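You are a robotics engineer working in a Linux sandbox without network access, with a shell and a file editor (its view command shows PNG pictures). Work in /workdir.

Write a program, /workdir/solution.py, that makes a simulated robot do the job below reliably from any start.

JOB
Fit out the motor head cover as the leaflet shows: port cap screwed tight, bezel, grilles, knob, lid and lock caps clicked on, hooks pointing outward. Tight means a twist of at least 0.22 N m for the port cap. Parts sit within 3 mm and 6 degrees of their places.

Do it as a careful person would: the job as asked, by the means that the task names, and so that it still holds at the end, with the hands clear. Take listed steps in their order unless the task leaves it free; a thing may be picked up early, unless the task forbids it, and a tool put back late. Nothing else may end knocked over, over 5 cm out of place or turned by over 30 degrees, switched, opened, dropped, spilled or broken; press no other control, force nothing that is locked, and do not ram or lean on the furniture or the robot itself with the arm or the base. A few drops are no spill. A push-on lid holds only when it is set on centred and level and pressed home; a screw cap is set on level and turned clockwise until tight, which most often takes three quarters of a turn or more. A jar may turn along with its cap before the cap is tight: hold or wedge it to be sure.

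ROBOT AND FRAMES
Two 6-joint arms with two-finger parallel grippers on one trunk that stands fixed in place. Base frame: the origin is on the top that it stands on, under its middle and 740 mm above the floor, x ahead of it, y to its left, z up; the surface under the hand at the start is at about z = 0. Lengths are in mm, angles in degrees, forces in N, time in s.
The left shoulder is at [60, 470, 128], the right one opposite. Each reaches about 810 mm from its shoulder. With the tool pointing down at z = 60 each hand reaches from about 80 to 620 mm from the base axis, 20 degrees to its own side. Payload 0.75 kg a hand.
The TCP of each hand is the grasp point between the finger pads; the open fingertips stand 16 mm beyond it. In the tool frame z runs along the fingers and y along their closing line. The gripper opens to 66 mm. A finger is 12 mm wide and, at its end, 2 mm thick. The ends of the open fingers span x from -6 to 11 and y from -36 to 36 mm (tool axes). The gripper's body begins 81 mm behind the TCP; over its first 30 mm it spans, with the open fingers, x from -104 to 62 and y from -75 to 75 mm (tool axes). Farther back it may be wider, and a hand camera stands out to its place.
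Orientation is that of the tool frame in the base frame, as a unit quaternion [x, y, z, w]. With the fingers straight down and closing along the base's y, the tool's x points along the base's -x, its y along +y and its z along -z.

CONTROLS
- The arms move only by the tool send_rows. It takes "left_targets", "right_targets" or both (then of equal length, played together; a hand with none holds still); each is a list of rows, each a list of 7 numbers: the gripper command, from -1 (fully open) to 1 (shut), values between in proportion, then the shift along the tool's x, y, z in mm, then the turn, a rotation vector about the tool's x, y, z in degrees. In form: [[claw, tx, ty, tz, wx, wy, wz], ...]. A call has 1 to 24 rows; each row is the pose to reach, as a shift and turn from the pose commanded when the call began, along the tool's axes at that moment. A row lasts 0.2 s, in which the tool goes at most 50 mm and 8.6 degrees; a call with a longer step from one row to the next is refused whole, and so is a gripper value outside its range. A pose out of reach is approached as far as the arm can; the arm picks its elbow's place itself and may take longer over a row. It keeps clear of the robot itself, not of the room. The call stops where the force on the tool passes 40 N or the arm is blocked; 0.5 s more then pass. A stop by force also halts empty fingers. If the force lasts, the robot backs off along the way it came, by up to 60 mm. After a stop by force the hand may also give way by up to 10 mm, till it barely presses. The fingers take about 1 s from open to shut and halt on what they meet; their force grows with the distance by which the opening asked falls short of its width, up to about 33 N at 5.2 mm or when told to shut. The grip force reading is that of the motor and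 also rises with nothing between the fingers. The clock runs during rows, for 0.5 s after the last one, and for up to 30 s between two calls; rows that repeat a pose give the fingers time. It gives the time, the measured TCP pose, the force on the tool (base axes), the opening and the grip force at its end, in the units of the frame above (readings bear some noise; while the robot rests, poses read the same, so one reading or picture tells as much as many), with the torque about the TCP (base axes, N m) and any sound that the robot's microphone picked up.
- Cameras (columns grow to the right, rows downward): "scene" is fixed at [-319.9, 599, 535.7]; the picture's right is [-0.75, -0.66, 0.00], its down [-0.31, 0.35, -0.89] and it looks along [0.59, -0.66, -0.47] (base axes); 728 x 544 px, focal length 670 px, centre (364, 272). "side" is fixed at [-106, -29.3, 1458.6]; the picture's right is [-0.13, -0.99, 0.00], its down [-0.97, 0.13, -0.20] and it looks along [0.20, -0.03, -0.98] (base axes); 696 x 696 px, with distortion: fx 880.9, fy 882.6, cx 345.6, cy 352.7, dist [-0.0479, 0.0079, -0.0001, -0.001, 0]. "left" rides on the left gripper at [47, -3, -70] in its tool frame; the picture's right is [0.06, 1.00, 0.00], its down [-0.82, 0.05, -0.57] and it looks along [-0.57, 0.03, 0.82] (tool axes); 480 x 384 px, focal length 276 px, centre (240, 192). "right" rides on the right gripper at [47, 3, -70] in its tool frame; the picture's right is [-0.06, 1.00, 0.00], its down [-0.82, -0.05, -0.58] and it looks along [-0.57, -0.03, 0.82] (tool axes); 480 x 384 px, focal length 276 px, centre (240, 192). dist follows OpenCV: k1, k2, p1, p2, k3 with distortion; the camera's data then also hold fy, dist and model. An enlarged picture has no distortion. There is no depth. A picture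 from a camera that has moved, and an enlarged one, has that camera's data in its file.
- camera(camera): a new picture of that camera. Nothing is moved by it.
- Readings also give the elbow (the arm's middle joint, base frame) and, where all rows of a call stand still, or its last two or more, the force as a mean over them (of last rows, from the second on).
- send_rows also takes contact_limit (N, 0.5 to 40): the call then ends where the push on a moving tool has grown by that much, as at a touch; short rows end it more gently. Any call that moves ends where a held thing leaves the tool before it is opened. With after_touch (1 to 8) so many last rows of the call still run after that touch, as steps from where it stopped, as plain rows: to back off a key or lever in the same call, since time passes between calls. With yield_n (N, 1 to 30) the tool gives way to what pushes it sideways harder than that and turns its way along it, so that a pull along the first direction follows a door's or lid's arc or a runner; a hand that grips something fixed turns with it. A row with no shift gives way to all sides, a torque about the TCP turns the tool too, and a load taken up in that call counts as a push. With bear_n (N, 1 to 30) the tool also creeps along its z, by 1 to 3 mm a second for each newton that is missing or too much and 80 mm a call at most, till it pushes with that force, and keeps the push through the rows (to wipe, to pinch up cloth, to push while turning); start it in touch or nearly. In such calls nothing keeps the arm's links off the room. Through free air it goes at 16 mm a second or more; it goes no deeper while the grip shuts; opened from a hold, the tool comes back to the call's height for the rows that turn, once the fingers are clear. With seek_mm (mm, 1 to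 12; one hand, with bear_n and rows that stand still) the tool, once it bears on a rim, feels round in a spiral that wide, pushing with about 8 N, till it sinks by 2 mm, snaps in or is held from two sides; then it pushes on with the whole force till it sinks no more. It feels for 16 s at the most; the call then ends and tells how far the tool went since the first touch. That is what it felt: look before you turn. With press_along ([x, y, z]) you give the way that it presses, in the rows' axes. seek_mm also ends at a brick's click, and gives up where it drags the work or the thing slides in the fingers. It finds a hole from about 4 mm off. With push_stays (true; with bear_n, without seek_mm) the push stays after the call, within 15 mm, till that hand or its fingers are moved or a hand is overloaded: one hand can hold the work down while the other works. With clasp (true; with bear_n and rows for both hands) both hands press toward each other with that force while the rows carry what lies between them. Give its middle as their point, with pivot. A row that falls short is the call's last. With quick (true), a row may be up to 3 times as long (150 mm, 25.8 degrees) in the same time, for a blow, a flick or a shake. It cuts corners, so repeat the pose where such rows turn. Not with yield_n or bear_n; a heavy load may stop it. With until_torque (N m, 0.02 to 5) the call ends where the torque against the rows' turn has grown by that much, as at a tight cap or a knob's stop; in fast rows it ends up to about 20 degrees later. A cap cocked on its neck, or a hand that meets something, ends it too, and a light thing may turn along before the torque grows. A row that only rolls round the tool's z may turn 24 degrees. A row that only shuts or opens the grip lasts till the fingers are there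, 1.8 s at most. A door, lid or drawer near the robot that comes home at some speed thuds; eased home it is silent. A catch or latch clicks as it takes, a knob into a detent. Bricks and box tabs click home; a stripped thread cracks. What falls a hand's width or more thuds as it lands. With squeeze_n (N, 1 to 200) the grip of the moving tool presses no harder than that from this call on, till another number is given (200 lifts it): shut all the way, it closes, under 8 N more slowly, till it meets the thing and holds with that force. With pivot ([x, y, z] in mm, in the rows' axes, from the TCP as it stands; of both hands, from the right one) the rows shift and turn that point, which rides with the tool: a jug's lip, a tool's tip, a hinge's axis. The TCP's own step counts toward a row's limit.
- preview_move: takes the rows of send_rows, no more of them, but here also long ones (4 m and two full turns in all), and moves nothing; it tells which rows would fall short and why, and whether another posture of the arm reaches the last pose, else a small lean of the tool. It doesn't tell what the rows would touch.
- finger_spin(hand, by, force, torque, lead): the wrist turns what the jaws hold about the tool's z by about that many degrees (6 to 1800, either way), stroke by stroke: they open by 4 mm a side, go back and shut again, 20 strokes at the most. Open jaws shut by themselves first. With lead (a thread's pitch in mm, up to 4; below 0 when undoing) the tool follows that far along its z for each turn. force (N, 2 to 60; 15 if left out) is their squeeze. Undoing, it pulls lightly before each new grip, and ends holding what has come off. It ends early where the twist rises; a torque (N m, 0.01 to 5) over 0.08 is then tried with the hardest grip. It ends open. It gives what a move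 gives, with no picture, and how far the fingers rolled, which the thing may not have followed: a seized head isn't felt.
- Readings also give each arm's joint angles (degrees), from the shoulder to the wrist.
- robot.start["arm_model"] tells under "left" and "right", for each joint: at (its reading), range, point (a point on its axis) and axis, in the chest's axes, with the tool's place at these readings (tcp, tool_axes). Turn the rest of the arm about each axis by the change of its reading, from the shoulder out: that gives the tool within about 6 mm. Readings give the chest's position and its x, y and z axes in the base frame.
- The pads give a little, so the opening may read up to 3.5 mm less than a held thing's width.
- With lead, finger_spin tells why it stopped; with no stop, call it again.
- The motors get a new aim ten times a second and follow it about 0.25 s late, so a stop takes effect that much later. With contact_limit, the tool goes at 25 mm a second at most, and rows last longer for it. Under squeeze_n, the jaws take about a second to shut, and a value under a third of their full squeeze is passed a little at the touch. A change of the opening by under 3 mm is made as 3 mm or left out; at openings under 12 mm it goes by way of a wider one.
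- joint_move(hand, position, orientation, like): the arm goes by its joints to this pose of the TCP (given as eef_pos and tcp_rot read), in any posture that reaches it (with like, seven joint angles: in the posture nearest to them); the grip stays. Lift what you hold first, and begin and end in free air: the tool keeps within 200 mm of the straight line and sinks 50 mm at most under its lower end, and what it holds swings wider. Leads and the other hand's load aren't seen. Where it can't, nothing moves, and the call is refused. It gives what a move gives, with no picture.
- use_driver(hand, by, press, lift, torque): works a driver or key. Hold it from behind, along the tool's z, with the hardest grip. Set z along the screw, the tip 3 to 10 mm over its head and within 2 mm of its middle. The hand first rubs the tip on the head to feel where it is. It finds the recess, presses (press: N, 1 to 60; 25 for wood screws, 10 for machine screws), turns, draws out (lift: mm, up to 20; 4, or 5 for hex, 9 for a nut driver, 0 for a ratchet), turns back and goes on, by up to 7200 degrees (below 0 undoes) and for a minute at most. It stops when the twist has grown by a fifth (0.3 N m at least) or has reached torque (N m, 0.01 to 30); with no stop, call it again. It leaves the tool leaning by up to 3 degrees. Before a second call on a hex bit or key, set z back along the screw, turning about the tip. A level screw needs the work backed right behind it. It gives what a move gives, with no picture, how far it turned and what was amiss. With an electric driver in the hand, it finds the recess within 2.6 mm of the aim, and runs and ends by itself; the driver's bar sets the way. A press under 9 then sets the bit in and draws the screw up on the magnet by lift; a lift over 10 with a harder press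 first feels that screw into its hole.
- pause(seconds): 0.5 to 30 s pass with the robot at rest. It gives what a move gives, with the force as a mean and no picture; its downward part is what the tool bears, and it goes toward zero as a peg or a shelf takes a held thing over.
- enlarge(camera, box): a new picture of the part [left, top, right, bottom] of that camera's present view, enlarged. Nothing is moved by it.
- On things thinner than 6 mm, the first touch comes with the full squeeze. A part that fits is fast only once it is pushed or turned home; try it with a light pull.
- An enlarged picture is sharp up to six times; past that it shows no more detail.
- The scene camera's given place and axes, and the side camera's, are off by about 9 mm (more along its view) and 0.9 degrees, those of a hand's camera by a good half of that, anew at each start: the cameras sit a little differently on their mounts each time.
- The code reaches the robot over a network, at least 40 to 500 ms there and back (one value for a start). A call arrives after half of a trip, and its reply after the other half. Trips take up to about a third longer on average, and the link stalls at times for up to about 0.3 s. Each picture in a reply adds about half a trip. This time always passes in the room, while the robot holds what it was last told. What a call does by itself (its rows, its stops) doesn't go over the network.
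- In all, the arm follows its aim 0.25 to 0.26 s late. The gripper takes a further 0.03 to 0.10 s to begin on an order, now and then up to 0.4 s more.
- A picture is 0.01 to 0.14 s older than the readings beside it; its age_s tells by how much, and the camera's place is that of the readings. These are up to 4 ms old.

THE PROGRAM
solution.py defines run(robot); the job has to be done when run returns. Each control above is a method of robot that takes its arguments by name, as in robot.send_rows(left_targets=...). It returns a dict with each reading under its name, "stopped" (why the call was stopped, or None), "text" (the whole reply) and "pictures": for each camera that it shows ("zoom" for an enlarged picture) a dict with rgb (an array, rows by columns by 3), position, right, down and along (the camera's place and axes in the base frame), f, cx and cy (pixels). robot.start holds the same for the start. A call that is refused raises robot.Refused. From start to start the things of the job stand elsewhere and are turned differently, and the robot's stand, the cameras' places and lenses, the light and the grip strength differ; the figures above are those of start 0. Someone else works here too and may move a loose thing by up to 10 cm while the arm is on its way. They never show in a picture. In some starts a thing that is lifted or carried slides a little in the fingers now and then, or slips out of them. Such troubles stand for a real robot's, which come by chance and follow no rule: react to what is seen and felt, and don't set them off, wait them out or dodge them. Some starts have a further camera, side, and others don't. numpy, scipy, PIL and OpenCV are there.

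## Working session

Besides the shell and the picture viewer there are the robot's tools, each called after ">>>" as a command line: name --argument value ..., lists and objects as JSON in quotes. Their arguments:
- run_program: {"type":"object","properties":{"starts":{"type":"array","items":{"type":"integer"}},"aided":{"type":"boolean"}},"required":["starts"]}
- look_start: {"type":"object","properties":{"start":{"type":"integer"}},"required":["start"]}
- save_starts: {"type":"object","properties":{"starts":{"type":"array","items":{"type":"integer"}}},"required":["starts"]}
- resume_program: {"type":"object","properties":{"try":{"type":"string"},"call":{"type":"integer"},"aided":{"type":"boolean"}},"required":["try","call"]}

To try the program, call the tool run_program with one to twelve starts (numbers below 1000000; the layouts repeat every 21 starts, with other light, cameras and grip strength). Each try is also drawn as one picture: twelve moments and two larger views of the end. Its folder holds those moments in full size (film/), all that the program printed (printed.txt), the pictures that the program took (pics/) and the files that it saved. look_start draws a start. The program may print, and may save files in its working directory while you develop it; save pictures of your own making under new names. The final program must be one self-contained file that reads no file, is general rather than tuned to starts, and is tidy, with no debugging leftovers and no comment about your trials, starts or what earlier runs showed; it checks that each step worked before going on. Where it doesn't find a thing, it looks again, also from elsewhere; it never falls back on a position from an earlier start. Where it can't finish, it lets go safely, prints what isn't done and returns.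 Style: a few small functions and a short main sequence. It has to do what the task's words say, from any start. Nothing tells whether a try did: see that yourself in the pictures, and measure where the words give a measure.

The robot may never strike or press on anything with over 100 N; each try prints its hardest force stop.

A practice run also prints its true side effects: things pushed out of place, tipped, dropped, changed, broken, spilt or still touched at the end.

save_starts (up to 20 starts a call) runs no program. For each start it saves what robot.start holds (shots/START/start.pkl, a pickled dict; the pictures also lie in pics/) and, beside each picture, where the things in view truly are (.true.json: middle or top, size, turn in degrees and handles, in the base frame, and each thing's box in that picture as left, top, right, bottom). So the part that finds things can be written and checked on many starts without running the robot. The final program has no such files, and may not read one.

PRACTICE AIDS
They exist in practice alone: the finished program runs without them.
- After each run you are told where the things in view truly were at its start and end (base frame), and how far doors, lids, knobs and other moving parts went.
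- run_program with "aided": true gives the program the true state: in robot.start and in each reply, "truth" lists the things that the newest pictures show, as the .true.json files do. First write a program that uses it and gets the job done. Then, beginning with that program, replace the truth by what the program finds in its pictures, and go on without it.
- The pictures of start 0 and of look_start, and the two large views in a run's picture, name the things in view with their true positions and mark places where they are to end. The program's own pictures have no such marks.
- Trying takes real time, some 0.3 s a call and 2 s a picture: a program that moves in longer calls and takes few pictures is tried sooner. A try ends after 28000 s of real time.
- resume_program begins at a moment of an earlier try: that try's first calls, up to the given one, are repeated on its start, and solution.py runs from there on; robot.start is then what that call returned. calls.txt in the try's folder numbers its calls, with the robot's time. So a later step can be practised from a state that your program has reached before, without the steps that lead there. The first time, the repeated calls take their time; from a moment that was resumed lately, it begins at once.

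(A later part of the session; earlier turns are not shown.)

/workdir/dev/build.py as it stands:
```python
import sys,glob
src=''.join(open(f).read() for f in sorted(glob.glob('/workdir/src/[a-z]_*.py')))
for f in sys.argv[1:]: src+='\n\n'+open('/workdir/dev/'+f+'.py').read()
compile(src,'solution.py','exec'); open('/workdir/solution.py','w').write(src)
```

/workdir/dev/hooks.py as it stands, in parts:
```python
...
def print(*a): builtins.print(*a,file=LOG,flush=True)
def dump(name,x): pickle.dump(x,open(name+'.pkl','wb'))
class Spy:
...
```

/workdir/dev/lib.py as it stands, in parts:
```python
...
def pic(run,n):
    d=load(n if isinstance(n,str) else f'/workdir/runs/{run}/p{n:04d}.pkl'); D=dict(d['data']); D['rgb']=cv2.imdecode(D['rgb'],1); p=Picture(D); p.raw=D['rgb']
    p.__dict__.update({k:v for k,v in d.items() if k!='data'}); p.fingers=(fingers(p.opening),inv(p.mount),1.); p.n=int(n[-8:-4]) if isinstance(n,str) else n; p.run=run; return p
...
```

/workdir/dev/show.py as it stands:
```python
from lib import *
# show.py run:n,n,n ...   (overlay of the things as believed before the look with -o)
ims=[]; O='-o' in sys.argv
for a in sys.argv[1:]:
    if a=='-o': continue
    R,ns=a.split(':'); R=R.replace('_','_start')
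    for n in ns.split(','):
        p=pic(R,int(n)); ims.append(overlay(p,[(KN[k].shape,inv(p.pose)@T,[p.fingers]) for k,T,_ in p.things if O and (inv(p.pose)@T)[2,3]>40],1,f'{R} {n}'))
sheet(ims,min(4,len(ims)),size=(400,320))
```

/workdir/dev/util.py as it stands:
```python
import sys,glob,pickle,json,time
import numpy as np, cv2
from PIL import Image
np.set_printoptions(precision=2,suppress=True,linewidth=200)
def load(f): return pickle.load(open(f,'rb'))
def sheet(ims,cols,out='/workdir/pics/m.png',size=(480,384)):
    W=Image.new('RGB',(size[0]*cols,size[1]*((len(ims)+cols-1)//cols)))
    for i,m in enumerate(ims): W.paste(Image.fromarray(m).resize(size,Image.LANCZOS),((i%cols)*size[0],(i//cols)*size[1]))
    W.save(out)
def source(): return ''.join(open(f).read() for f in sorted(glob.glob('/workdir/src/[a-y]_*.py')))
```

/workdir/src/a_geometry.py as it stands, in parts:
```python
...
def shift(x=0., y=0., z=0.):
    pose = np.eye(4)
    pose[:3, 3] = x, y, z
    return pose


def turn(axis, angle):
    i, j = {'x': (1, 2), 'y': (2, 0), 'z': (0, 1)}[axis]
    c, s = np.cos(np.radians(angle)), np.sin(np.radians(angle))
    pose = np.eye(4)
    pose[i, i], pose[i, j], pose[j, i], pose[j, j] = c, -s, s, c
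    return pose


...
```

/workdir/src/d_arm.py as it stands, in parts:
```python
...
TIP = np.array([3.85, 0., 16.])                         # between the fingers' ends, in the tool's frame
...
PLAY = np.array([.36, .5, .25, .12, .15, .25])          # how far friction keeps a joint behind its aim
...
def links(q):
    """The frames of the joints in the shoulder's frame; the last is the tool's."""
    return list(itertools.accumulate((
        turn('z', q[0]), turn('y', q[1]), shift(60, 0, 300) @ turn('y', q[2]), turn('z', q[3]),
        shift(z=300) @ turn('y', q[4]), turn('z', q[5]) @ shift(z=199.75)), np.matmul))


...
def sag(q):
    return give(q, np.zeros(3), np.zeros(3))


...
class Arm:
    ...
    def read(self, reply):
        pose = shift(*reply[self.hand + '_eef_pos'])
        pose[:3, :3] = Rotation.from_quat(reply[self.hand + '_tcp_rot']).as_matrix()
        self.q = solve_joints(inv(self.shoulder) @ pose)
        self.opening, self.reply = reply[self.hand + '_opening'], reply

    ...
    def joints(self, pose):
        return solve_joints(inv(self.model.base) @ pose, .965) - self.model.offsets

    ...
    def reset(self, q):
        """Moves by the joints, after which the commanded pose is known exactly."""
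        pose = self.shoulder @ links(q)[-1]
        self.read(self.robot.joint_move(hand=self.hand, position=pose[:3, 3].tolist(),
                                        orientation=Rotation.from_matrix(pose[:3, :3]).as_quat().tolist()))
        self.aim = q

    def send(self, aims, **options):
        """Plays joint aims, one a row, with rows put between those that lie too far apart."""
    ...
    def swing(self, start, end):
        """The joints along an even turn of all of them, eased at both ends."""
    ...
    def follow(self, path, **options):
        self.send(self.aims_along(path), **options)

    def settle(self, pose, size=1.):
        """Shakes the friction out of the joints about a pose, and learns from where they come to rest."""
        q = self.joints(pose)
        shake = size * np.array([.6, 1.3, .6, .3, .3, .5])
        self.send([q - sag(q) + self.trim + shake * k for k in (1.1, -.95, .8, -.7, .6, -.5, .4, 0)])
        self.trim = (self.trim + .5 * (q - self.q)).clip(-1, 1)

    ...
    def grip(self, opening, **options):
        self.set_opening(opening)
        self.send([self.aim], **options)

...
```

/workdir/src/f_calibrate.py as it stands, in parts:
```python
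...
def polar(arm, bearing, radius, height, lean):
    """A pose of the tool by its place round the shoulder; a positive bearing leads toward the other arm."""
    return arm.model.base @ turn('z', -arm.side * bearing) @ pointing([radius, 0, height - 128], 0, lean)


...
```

View /workdir/pics/m.png

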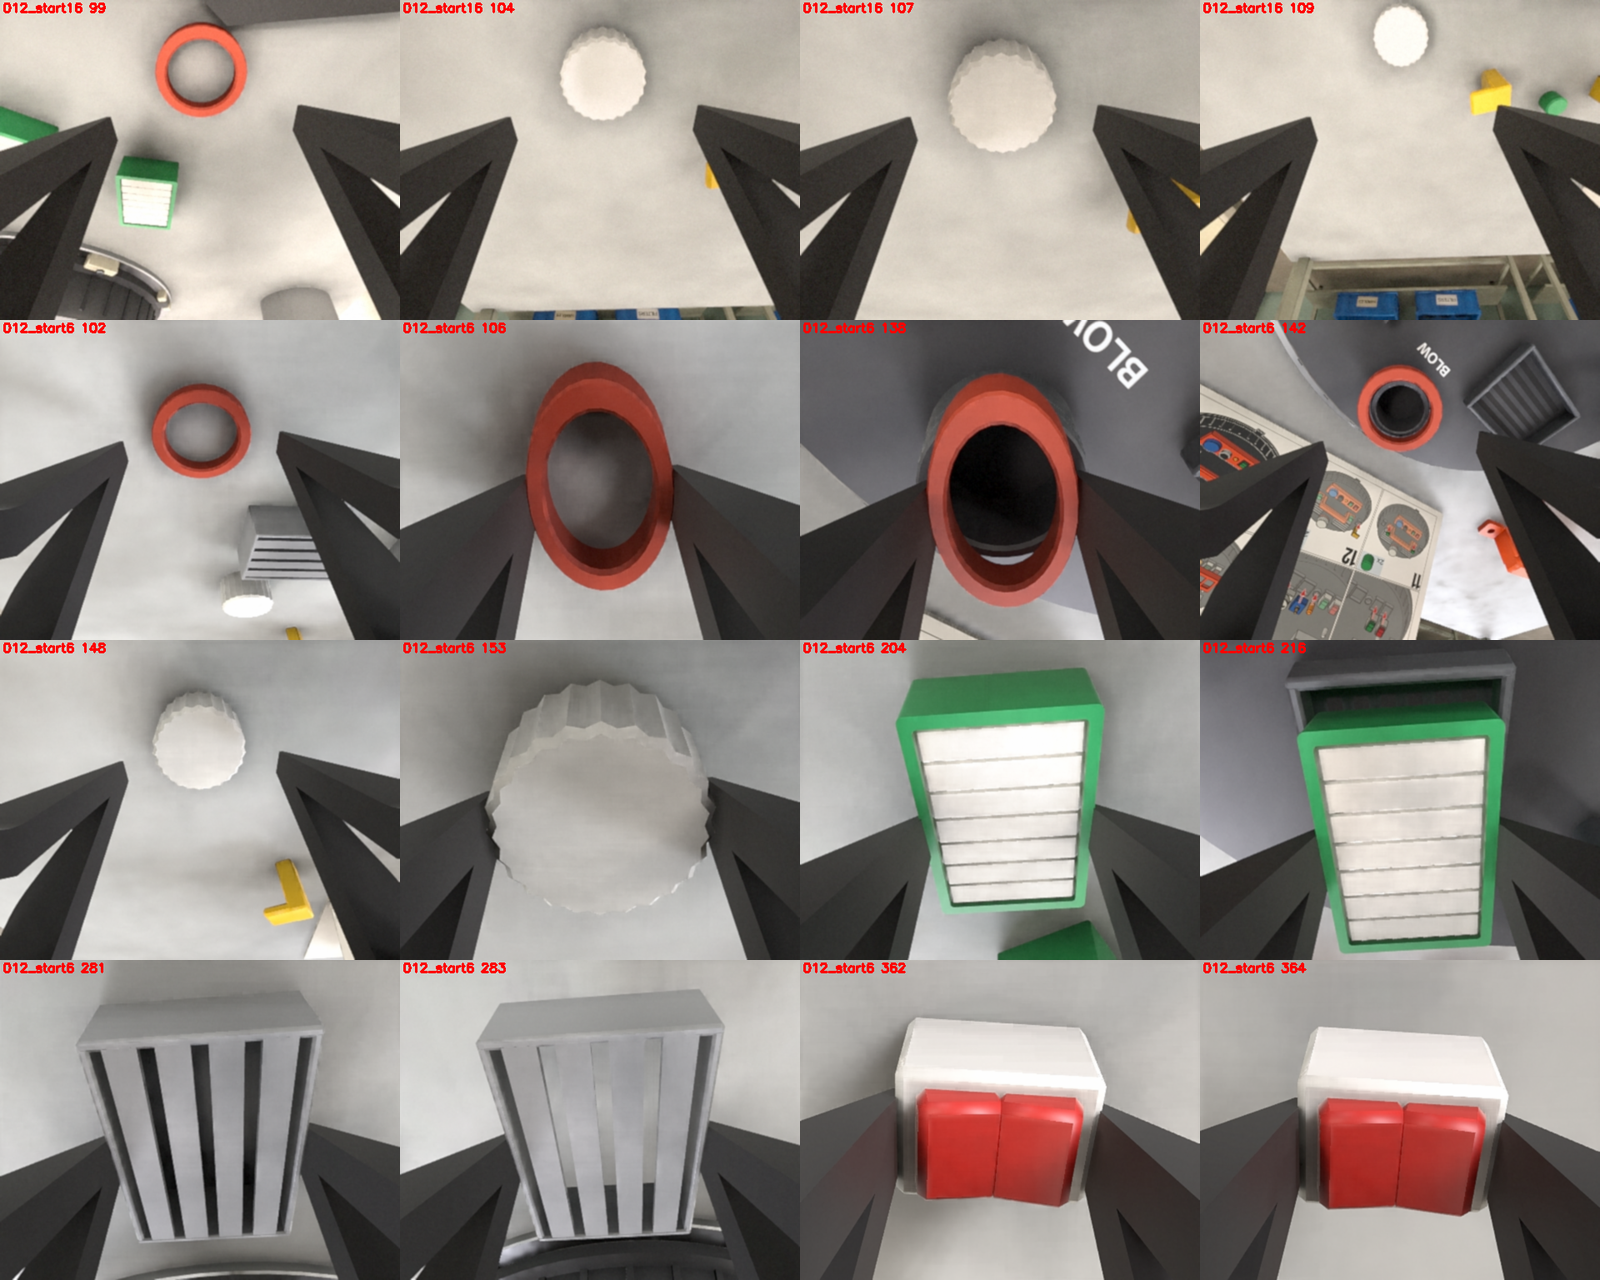

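```bash
cd /workdir
grep -E "==|inhand|seated" runs/012_start6/log.txt | awk '/==/{printf "\n%s %s:",$2,$3;next}{printf " %s",$1}' | tr -d '[]' ; cd dev; python3 show.py 012_6:157,460,491,544,583,615,665,715,749,833,885,451 2>&1 | tail -1
```

```text
seal right: 106 108 110 138 142 143
port cap: 153 155 157 186 192 193
filter right: 204 206 208 216 220 221
filter right: 230 232 234 267 271 272
grille right: 281 283 285 295 299 300
grille right: 308 310 312 344 348 349
red switch: 362 364 366 394 398 399
green switch: 411 413 415 446 450 451
lens left: 463 465 467 477 481 482
controller left: 494 496 498 529 533 534
outlet left: 546 548 550 570 574 575
bezel left: 587 589 591 601 605 606
knob left: 618 620 622 651 655 656
lid left: 666 668 670 701 705 706
handle left: 716 718 720 736 740 741
lock cap: 754 756 758 774 778 779
lock cap: 791 793 795 825 829 830
hook right: 842 844 846 880 884 885
hook right: 895 897 899 927 931 932FileNotFoundError: [Errno 2] No such file or directory: '/workdir/runs/012_start6/p0460.pkl'
```

```bash
cd /workdir/dev; python3 show.py -o 012_6:157,415,467,498,550,591,622,670,720,758,846,899,656,830,885,300
```

```text
(no output)
```

View /workdir/pics/m.png

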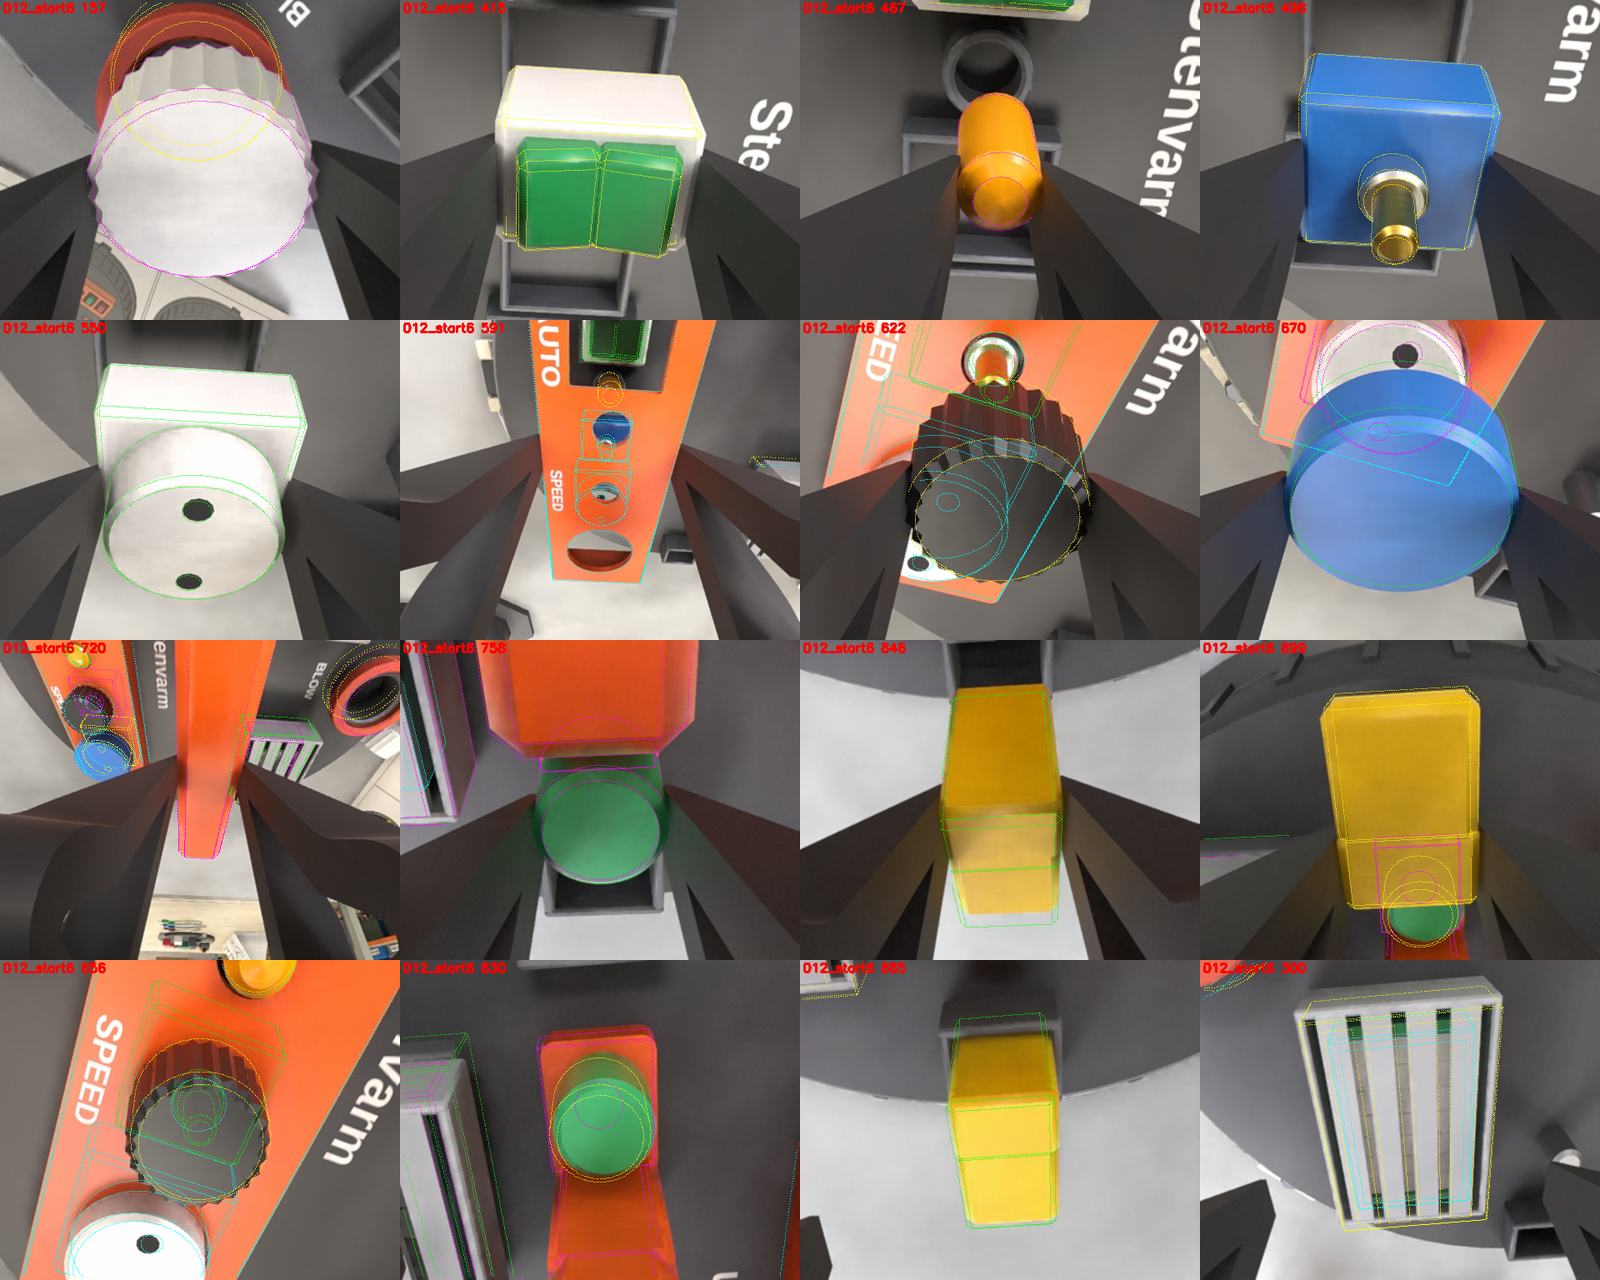

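```bash
cd /workdir && cat > dev/x5.py <<'EOF'
def run(robot):
    DATA['limit']=900; robot=Spy(robot); arms=[Arm(robot,h) for h in('left','right')]; J=[]
    for a in arms: a.reset(a.joints(shift(z=20)@a.tool)); a.follow(a.swing(a.tool,polar(a,5,270,200,-25)))
    for a in arms:
        for r,lean,yaw,step,rows in((330,0,0,2,1),(450,0,30,2,2),(540,0,-30,4,1),(590,15,25,2,1),(620,25,-25,4,3),(500,0,0,1,1)):
            P=polar(a,15,r,170,0)@shift(*TIP)@turn('z',yaw)@turn('y',-lean)@shift(*-TIP)
            a.follow(a.swing(a.tool,P)); a.settle(P); a.trim=a.trim*0
            for z in [*range(1,9),*range(7,3,-1)]:
                q0=a.q; T=shift(z=-z*step)@P; q=a.joints(T); prev=a.joints(last) if z>1 else a.joints(P); last=T
                aim=q-sag(q)+PLAY*np.sign((q-prev).round(3)); a.send(list(np.linspace(a.aim,aim,rows+1)[1:])); q1=a.q
                if z==8: a.read(robot.pause(seconds=2.))
                J.append(dict(hand=a.hand,r=r,z=z,goal=q,dq=q-prev,aim=aim,q0=q0,q=q1,q2=a.q))
        a.follow(a.swing(a.tool,polar(a,5,270,200,-25)))
    dump('J',J)
EOF
python3 dev/build.py hooks x5
```

```text
(no output)
```

>>> run_program --starts '[6,12]' --aided true

```text
start 6: the program ran to its end; ended at 230 s after 186 calls; force stops 0; side effects: none; picture: runs/013_start6/film.png
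truly, at the start (base frame, mm): red rocker switch middle [100.0, 76.0, 14.0], turned -86.0 degrees; green rocker switch middle [185.0, 223.0, 14.0], turned -116.0 degrees; pilot lens middle [315.0, 205.0, 12.0], turned -86.0 degrees; speed controller middle [214.0, 275.0, 16.0], turned -97.0 degrees; tool outlet middle [123.0, 227.0, 15.0], turned -113.0 degrees; port seal middle [228.0, -468.0, 5.0], turned -85.0 degrees; cover handle middle [488.0, 252.0, 30.0], turned -77.0 degrees; exhaust filter middle [194.0, -255.0, 10.0], turned -89.0 degrees; cord hook middle [475.0, -277.0, 21.0], turned 83.0 degrees; exhaust filter middle [173.0, -344.0, 10.0], turned -117.0 degrees; cord hook middle [514.0, -377.0, 21.0], turned -64.0 degrees; switch bezel middle [374.0, 263.0, 11.0], turned -83.0 degrees; speed knob middle [282.0, 247.0, 8.0], turned -98.0 degrees; outlet lid middle [185.0, 160.0, 7.0], turned -51.0 degrees; port cap middle [383.0, -438.0, 11.0], turned -63.0 degrees; exhaust grille middle [324.0, -294.0, 12.0], turned -95.0 degrees
truly, at the end (base frame, mm): red rocker switch middle [100.0, 76.0, 14.0], turned -86.0 degrees; green rocker switch middle [185.0, 223.0, 14.0], turned -116.0 degrees; pilot lens middle [315.0, 205.0, 12.0], turned -86.0 degrees; speed controller middle [214.0, 275.0, 16.0], turned -97.0 degrees; tool outlet middle [123.0, 227.0, 15.0], turned -113.0 degrees; port seal middle [228.0, -468.0, 5.0], turned -85.0 degrees; cover handle middle [488.0, 252.0, 30.0], turned -77.0 degrees; exhaust filter middle [194.0, -255.0, 10.0], turned -89.0 degrees; cord hook middle [475.0, -277.0, 21.0], turned 83.0 degrees; exhaust filter middle [173.0, -344.0, 10.0], turned -117.0 degrees; cord hook middle [514.0, -377.0, 21.0], turned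 -64.0 degrees; switch bezel middle [374.0, 263.0, 11.0], turned -83.0 degrees; speed knob middle [282.0, 247.0, 8.0], turned -98.0 degrees; outlet lid middle [185.0, 160.0, 7.0], turned -51.0 degrees; port cap middle [383.0, -438.0, 11.0], turned -63.0 degrees; exhaust grille middle [324.0, -294.0, 12.0], turned -95.0 degrees

start 12: the program ran to its end; ended at 241 s after 186 calls; force stops 0; side effects: none; picture: runs/013_start12/film.png
truly, at the start (base frame, mm): red rocker switch middle [110.0, 193.0, 14.0], turned -113.0 degrees; green rocker switch middle [159.0, 235.0, 14.0], turned -65.0 degrees; pilot lens middle [234.0, 216.0, 12.0], turned -55.0 degrees; speed controller middle [160.0, 325.0, 16.0], turned -94.0 degrees; tool outlet middle [70.0, 272.0, 15.0], turned -77.0 degrees; port seal middle [273.0, -452.0, 5.0], turned -111.0 degrees; cover handle middle [440.0, 284.0, 30.0], turned -95.0 degrees; exhaust filter middle [59.0, -138.0, 10.0], turned -100.0 degrees; cord hook middle [389.0, -267.0, 21.0], turned 68.0 degrees; exhaust filter middle [57.0, -237.0, 10.0], turned -59.0 degrees; cord hook middle [535.0, -232.0, 21.0], turned -121.0 degrees; switch bezel middle [355.0, 289.0, 11.0], turned -73.0 degrees; speed knob middle [168.0, 183.0, 8.0], turned -68.0 degrees; outlet lid middle [217.0, 390.0, 7.0], turned -113.0 degrees; port cap middle [360.0, -390.0, 11.0], turned -104.0 degrees; exhaust grille middle [274.0, -223.0, 12.0], turned -93.0 degrees
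truly, at the end (base frame, mm): red rocker switch middle [110.0, 193.0, 14.0], turned -113.0 degrees; green rocker switch middle [159.0, 235.0, 14.0], turned -65.0 degrees; pilot lens middle [234.0, 216.0, 12.0], turned -55.0 degrees; speed controller middle [160.0, 325.0, 16.0], turned -94.0 degrees; tool outlet middle [70.0, 272.0, 15.0], turned -77.0 degrees; port seal middle [273.0, -452.0, 5.0], turned -111.0 degrees; cover handle middle [440.0, 284.0, 30.0], turned -95.0 degrees; exhaust filter middle [59.0, -138.0, 10.0], turned -100.0 degrees; cord hook middle [389.0, -267.0, 21.0], turned 68.0 degrees; exhaust filter middle [57.0, -237.0, 10.0], turned -59.0 degrees; cord hook middle [535.0, -232.0, 21.0], turned -121.0 degrees; switch bezel middle [355.0, 289.0, 11.0], turned -73.0 degrees; speed knob middle [168.0, 183.0, 8.0], turned -68.0 degrees; outlet lid middle [217.0, 390.0, 7.0], turned -113.0 degrees; port cap middle [360.0, -390.0, 11.0], turned -104.0 degrees; exhaust grille middle [274.0, -223.0, 12.0], turned -93.0 degrees
```

```bash
cd /workdir/dev; cat > t13.py <<'EOF'
from lib import *
for s in(6,12):
    J=load(f'../runs/013_start{s}/J.pkl')
    for h in('left','right'):
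        for r in(330,450,540,590,620,500):
            L=[j for j in J if j['hand']==h and j['r']==r]; E=np.array([j['aim']+sag(j['q'])-j['q'] for j in L])
            print(s,h[0],r,'dq',L[3]['dq'][[1,2,4]],'down',E[3:8].mean(0),'sd',E[3:8].std(0)[[0,1,2,4]],'up',E[10:].mean(0)[[1,2,4]],'creep',(L[7]['q2']-L[7]['q'])[[0,1,2,4]])
L=[j for j in J if j['hand']=='left' and j['r']==450]
for j in L: print(j['z'],j['q']-j['goal'])
EOF
python3 t13.py | sed 's/  */ /g;s/0\././g'
```

```text
6 l 330 dq [ .07 .31 -.38] down [ .03 .53 .5 -.08 -. .08] sd [.03 .03 .09 .07] up [-.64 -.25 -.04] creep [-.03 .05 .16 -.21]
6 l 450 dq [ .02 .35 -.37] down [-.11 .46 .32 -.02 .22 .12] sd [.03 .02 .08 .05] up [-.52 -.25 -.14] creep [-.01 -.03 .13 -.09]
6 l 540 dq [-.48 1.68 -1.2 ] down [-.01 -.79 .34 -.11 .01 -.09] sd [.01 .09 .18 .09] up [ .77 -.38 .05] creep [-.02 -.21 .32 -.22]
6 l 590 dq [-.24 .85 -.6 ] down [-.07 -1.22 1.24 -.09 -.5 .56] sd [.01 .11 .25 .14] up [ .6 -.77 .27] creep [-.01 -.05 .04 .01]
6 l 620 dq [-.21 1.16 -.93] down [ .1 -.94 .63 .02 -.09 -.23] sd [.03 .13 .19 .08] up [ .51 .06 -.21] creep [ .01 -.08 .06 .01]
6 l 500 dq [-.03 .23 -.21] down [-.07 -.75 1.02 -.03 -.46 -.01] sd [.01 .03 .08 .04] up [ .33 -.16 .17] creep [ .01 -.03 .03 -. ]
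6 r 330 dq [ .07 .31 -.38] down [. .66 .38 .07 .11 .05] sd [.01 .02 .04 .04] up [-.44 -.47 .18] creep [ .02 .04 .27 -.06]
6 r 450 dq [ .02 .35 -.37] down [-.06 .39 .45 .08 .03 -.04] sd [.01 .03 .11 .06] up [-.57 -.59 .24] creep [-.04 -.06 .19 -.17]
6 r 540 dq [-.48 1.68 -1.2 ] down [-.05 -1.04 .81 -.12 -.35 -.04] sd [.02 .12 .27 .18] up [ .34 .36 -.31] creep [-. -.07 .07 -. ]
6 r 590 dq [-.24 .85 -.6 ] down [-.09 -.98 .68 -.12 -.2 .23] sd [.01 .14 .27 .17] up [ .52 .11 -.31] creep [-.01 -.25 .43 -.19]
6 r 620 dq [-.21 1.16 -.93] down [-. -1.17 1.32 -.05 -.78 -.32] sd [.01 .21 .14 .14] up [ .7 -.18 .13] creep [ .03 -.27 .5 -.47]
6 r 500 dq [-.03 .23 -.21] down [-.15 -.73 .5 -.08 .08 -.1 ] sd [.01 .04 .11 .08] up [ .46 .13 -.25] creep [ .03 -.02 -. .04]
12 l 330 dq [ .07 .31 -.38] down [ .02 .44 .68 -.15 -.26 .1 ] sd [.01 .03 .06 .05] up [-.41 -.55 .28] creep [-. . .1 -.1]
12 l 450 dq [ .02 .35 -.37] down [-.14 .42 .39 .04 .07 -.17] sd [.02 .03 .12 .11] up [-.56 -.51 .29] creep [-.01 -.05 .18 -.12]
12 l 540 dq [-.48 1.68 -1.2 ] down [ .06 -.48 1.58 .24 -.78 -.28] sd [.01 .15 .19 .08] up [ .71 -.29 .14] creep [-.01 -.09 .18 -.09]
12 l 590 dq [-.24 .85 -.6 ] down [ .01 -.42 -.11 -.16 .31 .12] sd [.01 .17 .34 .2 ] up [ .79 -.43 .25] creep [ .03 .06 -.15 .12]
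12 l 620 dq [-.21 1.16 -.93] down [ .12 -.7 1.18 -.01 -.57 -.43] sd [.01 .07 .18 .1 ] up [ .85 -.6 .47] creep [ .02 -.02 -.01 .02]
12 l 500 dq [-.03 .23 -.21] down [-.13 -.7 .7 . -.4 -.06] sd [.01 .03 .1 .08] up [ .46 -.13 .07] creep [-.01 -.01 -.04 .05]
12 r 330 dq [ .07 .31 -.38] down [-.07 .44 .64 -.09 -.23 . ] sd [.01 .09 .11 .08] up [-.55 -.17 -.04] creep [-.01 -.02 .12 -.1 ]
12 r 450 dq [ .02 .35 -.37] down [-.08 .56 .42 .15 -.02 -.26] sd [.03 .04 .15 .1 ] up [-.45 -.27 -.11] creep [ .01 -.07 .26 -.19]
12 r 540 dq [-.48 1.68 -1.2 ] down [-.13 -.87 .61 .12 -.13 -.08] sd [.01 .12 .23 .13] up [ .37 .22 -.24] creep [-. -.11 .14 -.03]
12 r 590 dq [-.24 .85 -.6 ] down [-.07 -.99 .85 .13 -.2 .35] sd [.01 .08 .11 .1 ] up [ .82 -1.68 .87] creep [-. -.09 .15 -.06]
12 r 620 dq [-.21 1.16 -.93] down [ .04 -1.08 1.02 -.09 -.47 -.29] sd [.01 .1 .32 .18] up [ .83 -.75 .5 ] creep [-.01 -.07 .06 . ]
12 r 500 dq [-.03 .23 -.21] down [-.04 -.96 1. -.04 -.4 .13] sd [.02 .05 .13 .13] up [ .25 .09 -.34] creep [-.02 -.06 .09 -.03]
1 [ .15 .21 -.14 . -.07 .18]
2 [ .15 .11 .11 -.01 -.33 .18]
3 [ .13 .14 .11 -.01 -.37 .16]
4 [ .16 .06 -.02 -.04 -.39 .19]
5 [ .13 .11 -.11 -.03 -.23 .16]
6 [ .14 .07 -.01 -.03 -.29 .17]
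7 [ .14 .05 -.33 -.04 -.07 .17]
8 [ .11 .11 -.21 -.03 -.13 .14]
7 [ .14 .13 .11 -.07 .12 .17]
6 [ .09 .04 .37 .03 -.19 .12]
5 [ .06 .1 .27 .03 -.14 .09]
4 [ .07 .02 .23 .01 -.14 .1 ]
```

```bash
cd /workdir && cat > dev/x5.py <<'EOF'
def run(robot):
    DATA['limit']=900; robot=Spy(robot); arms=[Arm(robot,h) for h in('left','right')]; J=[]
    for a in arms: a.reset(a.joints(shift(z=20)@a.tool)); a.follow(a.swing(a.tool,polar(a,5,270,200,-25)))
    for a in arms:
        for r,lean,step,rows,still in((450,0,2,1,0),(450,0,2,1,3),(450,0,4,4,0),(520,0,2,1,0),(520,0,2,2,3),(590,20,2,1,0),(590,20,1,1,3)):
            P=polar(a,-5,r,95,lean)
            a.follow(a.swing(a.tool,shift(z=10)@P)); a.follow([a.joints(P)]); last=P
            for z in range(1,8):
                T=shift(z=-z*step)@P; q=a.joints(T); prev=a.joints(last); last=T
                aim=q-sag(q)+PLAY*np.sign((q-prev).round(3)); a.send(list(np.linspace(a.aim,aim,rows+1)[1:])+[aim]*still); Q=[a.q]
                for k in range(2): a.read(robot.pause(seconds=.5)); Q.append(a.q)
                J.append(dict(hand=a.hand,key=(r,lean,step,rows,still),z=z,goal=q,dq=q-prev,aim=aim,Q=Q))
        a.follow(a.swing(a.tool,polar(a,5,270,200,-25)))
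    dump('J',J)
EOF
python3 dev/build.py hooks x5
```

```text
(no output)
```

>>> run_program --starts '[6]' --aided true

```text
start 6: the program ran to its end; ended at 377 s after 328 calls; force stops 0; side effects: none; picture: runs/014_start6/film.png
truly, at the start (base frame, mm): red rocker switch middle [100.0, 76.0, 14.0], turned -86.0 degrees; green rocker switch middle [185.0, 223.0, 14.0], turned -116.0 degrees; pilot lens middle [315.0, 205.0, 12.0], turned -86.0 degrees; speed controller middle [214.0, 275.0, 16.0], turned -97.0 degrees; tool outlet middle [123.0, 227.0, 15.0], turned -113.0 degrees; port seal middle [228.0, -468.0, 5.0], turned -85.0 degrees; cover handle middle [488.0, 252.0, 30.0], turned -77.0 degrees; exhaust filter middle [194.0, -255.0, 10.0], turned -89.0 degrees; cord hook middle [475.0, -277.0, 21.0], turned 83.0 degrees; exhaust filter middle [173.0, -344.0, 10.0], turned -117.0 degrees; cord hook middle [514.0, -377.0, 21.0], turned -64.0 degrees; switch bezel middle [374.0, 263.0, 11.0], turned -83.0 degrees; speed knob middle [282.0, 247.0, 8.0], turned -98.0 degrees; outlet lid middle [185.0, 160.0, 7.0], turned -51.0 degrees; port cap middle [383.0, -438.0, 11.0], turned -63.0 degrees; exhaust grille middle [324.0, -294.0, 12.0], turned -95.0 degrees
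truly, at the end (base frame, mm): red rocker switch middle [100.0, 76.0, 14.0], turned -86.0 degrees; green rocker switch middle [185.0, 223.0, 14.0], turned -116.0 degrees; pilot lens middle [315.0, 205.0, 12.0], turned -86.0 degrees; speed controller middle [214.0, 275.0, 16.0], turned -97.0 degrees; tool outlet middle [123.0, 227.0, 15.0], turned -113.0 degrees; port seal middle [228.0, -468.0, 5.0], turned -85.0 degrees; cover handle middle [488.0, 252.0, 30.0], turned -77.0 degrees; exhaust filter middle [194.0, -255.0, 10.0], turned -89.0 degrees; cord hook middle [475.0, -277.0, 21.0], turned 83.0 degrees; exhaust filter middle [173.0, -344.0, 10.0], turned -117.0 degrees; cord hook middle [514.0, -377.0, 21.0], turned -64.0 degrees; switch bezel middle [374.0, 263.0, 11.0], turned -83.0 degrees; speed knob middle [282.0, 247.0, 8.0], turned -98.0 degrees; outlet lid middle [185.0, 160.0, 7.0], turned -51.0 degrees; port cap middle [383.0, -438.0, 11.0], turned -63.0 degrees; exhaust grille middle [324.0, -294.0, 12.0], turned -95.0 degrees
```

```bash
cd /workdir/dev; cat > t13.py <<'EOF'
from lib import *
J=load(f'../runs/014_start6/J.pkl')
def cart(j,q): return ((turn('z',-j['goal'][0])@(links(q)[-1]-links(j['goal'])[-1]))[:3,3])
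for h in('left','right'):
  for key in dict.fromkeys(j['key'] for j in J):
    L=[j for j in J if j['hand']==h and j['key']==key]; E=np.array([[j['aim']+sag(q)-q for q in j['Q']] for j in L])[1:,:,[1,2,4]]; C=np.array([[cart(j,q) for q in j['Q']] for j in L])[1:]
    print(h[0],key,L[3]['dq'][[1,2,4]],'lag',E[:,0].mean(0),E[:,2].mean(0),'sd',E[:,2].std(0),'cart',C[:,0].mean(0),C[:,0].std(0),'later',C[:,2].mean(0),C[:,2].std(0))
for j in J[:7]+J[21:28]: print(j['z'],*[(q-j['goal'])[[0,1,2,4]] for q in j['Q']])
EOF
python3 t13.py | sed 's/  */ /g;s/0\././g'
```

```text
l (450, 0, 2, 1, 0) [ .11 .23 -.34] lag [ .66 .52 -.01] [.66 .41 .04] sd [.05 .07 .06] cart [ 1.88 -.1 2.63] [.19 .12 .14] later [ 1.53 -.06 2.07] [.29 .08 .16]
l (450, 0, 2, 1, 3) [ .11 .23 -.34] lag [.67 .49 .01] [ .63 .47 -.02] sd [.1 .11 .13] cart [ 1.81 -.1 2.58] [.25 .11 .45] later [ 1.57 -.14 2.12] [.27 .11 .38]
l (450, 0, 4, 4, 0) [ .23 .44 -.67] lag [.76 .46 .08] [.72 .39 .08] sd [.07 .05 .08] cart [ 1.98 -.23 3.08] [.13 .13 .46] later [ 1.64 -.12 2.47] [.2 .11 .5 ]
l (520, 0, 2, 1, 0) [ .05 .29 -.34] lag [ .54 .83 -.35] [ .51 .78 -.33] sd [.07 .17 .11] cart [ 1.62 -.16 3.32] [.34 .13 .45] later [ 1.48 -.2 2.8 ] [.29 .05 .44]
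l (520, 0, 2, 2, 3) [ .05 .29 -.34] lag [ .41 .79 -.44] [ .38 .76 -.42] sd [.04 .25 .06] cart [ 1.12 -.46 1.93] [1.06 .15 1.29] later [ 1.07 -.47 1.52] [.84 .12 1.04]
l (590, 20, 2, 1, 0) [ .07 .26 -.33] lag [ .58 .65 -.14] [ .58 .56 -.06] sd [.05 .14 .08] cart [ 1.68 -.02 3.4 ] [.53 .08 .97] later [ 1.56 -.08 2.86] [.53 .14 .94]
l (590, 20, 1, 1, 3) [ .03 .13 -.17] lag [.62 .21 .41] [.59 .21 .36] sd [.02 .1 .05] cart [ 1.72 -.16 1.68] [.38 .14 .65] later [ 1.5 -.13 1.23] [.31 .11 .63]
r (450, 0, 2, 1, 0) [ .11 .23 -.34] lag [ .54 .75 -.34] [ .55 .59 -.2 ] sd [.02 .08 .06] cart [ 1.79 -.26 2.82] [.13 .05 .2 ] later [ 1.52 -.28 2.13] [.18 .06 .26]
r (450, 0, 2, 1, 3) [ .11 .23 -.34] lag [.73 .4 .14] [.69 .37 .12] sd [.04 .04 .09] cart [ 1.84 -.27 2.62] [.32 .12 .37] later [ 1.61 -.26 2.12] [.31 .11 .37]
r (450, 0, 4, 4, 0) [ .23 .44 -.67] lag [.71 .5 . ] [.7 .42 .03] sd [.06 .06 .02] cart [1.89 .46 2.93] [.28 .09 .32] later [1.55 .43 2.4 ] [.26 .08 .38]
r (520, 0, 2, 1, 0) [ .05 .29 -.34] lag [ .59 .77 -.26] [ .55 .66 -.18] sd [.06 .22 .15] cart [1.74 .48 3.53] [.44 .07 .82] later [1.53 .36 2.58] [.41 .13 .62]
r (520, 0, 2, 2, 3) [ .05 .29 -.34] lag [.5 .31 .2 ] [.47 .29 .17] sd [.04 .15 .09] cart [1.47 . .28] [.35 .13 .71] later [ 1.26 . -.07] [.36 .13 .69]
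r (590, 20, 2, 1, 0) [ .07 .26 -.33] lag [ .58 .81 -.39] [ .53 .76 -.35] sd [.05 .08 .04] cart [ 1.54 -.06 4.08] [.48 .07 1.06] later [ 1.43 -.03 3.33] [.39 .07 .86]
r (590, 20, 1, 1, 3) [ .03 .13 -.17] lag [ .39 .98 -.51] [ .33 1.01 -.56] sd [.04 .12 .12] cart [1.71 .31 3.05] [.57 .15 .58] later [1.63 .2 2.61] [.44 .19 .5 ]
1 [ .05 -.12 -.28 -.16] [ .05 -.07 -.31 -.08] [ .05 -.08 -.25 -.12]
2 [ .04 -.19 -.2 -.18] [ .03 -.11 -.25 -.08] [ .05 -.17 -.1 -.18]
3 [ .06 -.15 -.27 -.14] [ .05 -.15 -.18 -.24] [ .05 -.11 -.23 -.12]
4 [ .07 -.11 -.4 -.06] [ .07 -.12 -.33 -.12] [ .05 -.17 -.21 -.19]
5 [ .06 -.2 -.21 -.16] [ .06 -.2 -.14 -.23] [ .04 -.25 -.03 -.29]
6 [ .03 -.12 -.3 -.14] [ .03 -.12 -.24 -.2 ] [ .07 -.11 -.23 -.23]
7 [ .03 -.19 -.23 -.14] [ .02 -.2 -.12 -.25] [ .06 -.15 -.16 -.14]
1 [-.07 -.16 -.47 .17] [-.07 -.17 -.37 .08] [-.05 -.19 -.3 .02]
2 [-.05 -.12 -.47 .13] [-.04 -.14 -.38 .06] [-.06 -.01 -.55 .22]
3 [-.03 -.13 -.29 -.05] [-.05 -.05 -.35 .06] [-.07 -.03 -.38 .05]
4 [-.06 -.09 -.55 .29] [-.06 -.08 -.52 .26] [-.06 -.1 -.44 .19]
5 [-.06 .05 -.84 .32] [-.06 .04 -.73 .24] [-.05 .12 -.85 .39]
6 [-.05 .07 -.73 .32] [-.05 .05 -.64 .25] [-.06 .03 -.57 .19]
7 [-.08 .02 -.57 .2 ] [-.07 -.02 -.44 .11] [-.07 -.04 -.37 .06]
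```

```bash
cd /workdir; for s in 6 12; do grep -E "==|inhand" runs/012_start$s/log.txt | awk '/==/{printf " | %s",$2;n=0;next}{if(n++==0)printf " %s",$5}'; echo; done
grep -E "heard|stopped|refound|SHORT|Trouble" runs/012_start12/log.txt | cut -c1-150
cd dev; cat > t14.py <<'EOF'
from lib import *
ims=[]
for R,n in(('012_start6',153),('012_start6',618),('012_start6',754),('012_start6',842),('012_start6',895),('012_start6',463)):
    p=pic(R,n); im=p.raw.astype('f4'); lo,hi=np.percentile(im[60:330,120:360],[3,99]); ims.append(np.clip(255*((im-lo)/(hi-lo)).clip(0,1)**(.5 if n==618 else 1.5 if n==153 else 1),0,255).astype('u1'))
sheet(ims,3,size=(560,448))
EOF
python3 t14.py
```

```text
 | seal 26.9 | port 42.9 | filter 38.1 | filter 38.1 | grille 49.0 | grille 49.0 | red 26.9 | green 26.9 | lens 10.6 | controller 26.9 | outlet 34.6 | bezel 49.3 | knob 25.0 | lid 37.8 | handle 23.0 | lock 18.9 | lock 18.9 | hook 21.1 | hook 21.1
 | seal 25.9 | port | port 42.8 | filter 37.9 | filter 37.9 | grille 49.0 | grille 49.0 | red 26.8 | green 26.8 | lens 10.7 | controller 26.8 | outlet 34.8 | bezel 49.4 | knob 24.8 | lid 37.6 | handle 23.2 | lock 18.8 | lock 18.8 | hook 21.0 | hook 21.0
   refound 0.3875278071923689
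  [190] finger_spin {'stopped': 'the grip shut on nothing', 'fingers rolled': 160.0, 'strokes': 2}
  [334] send_rows {'heard': 'snap'}
```

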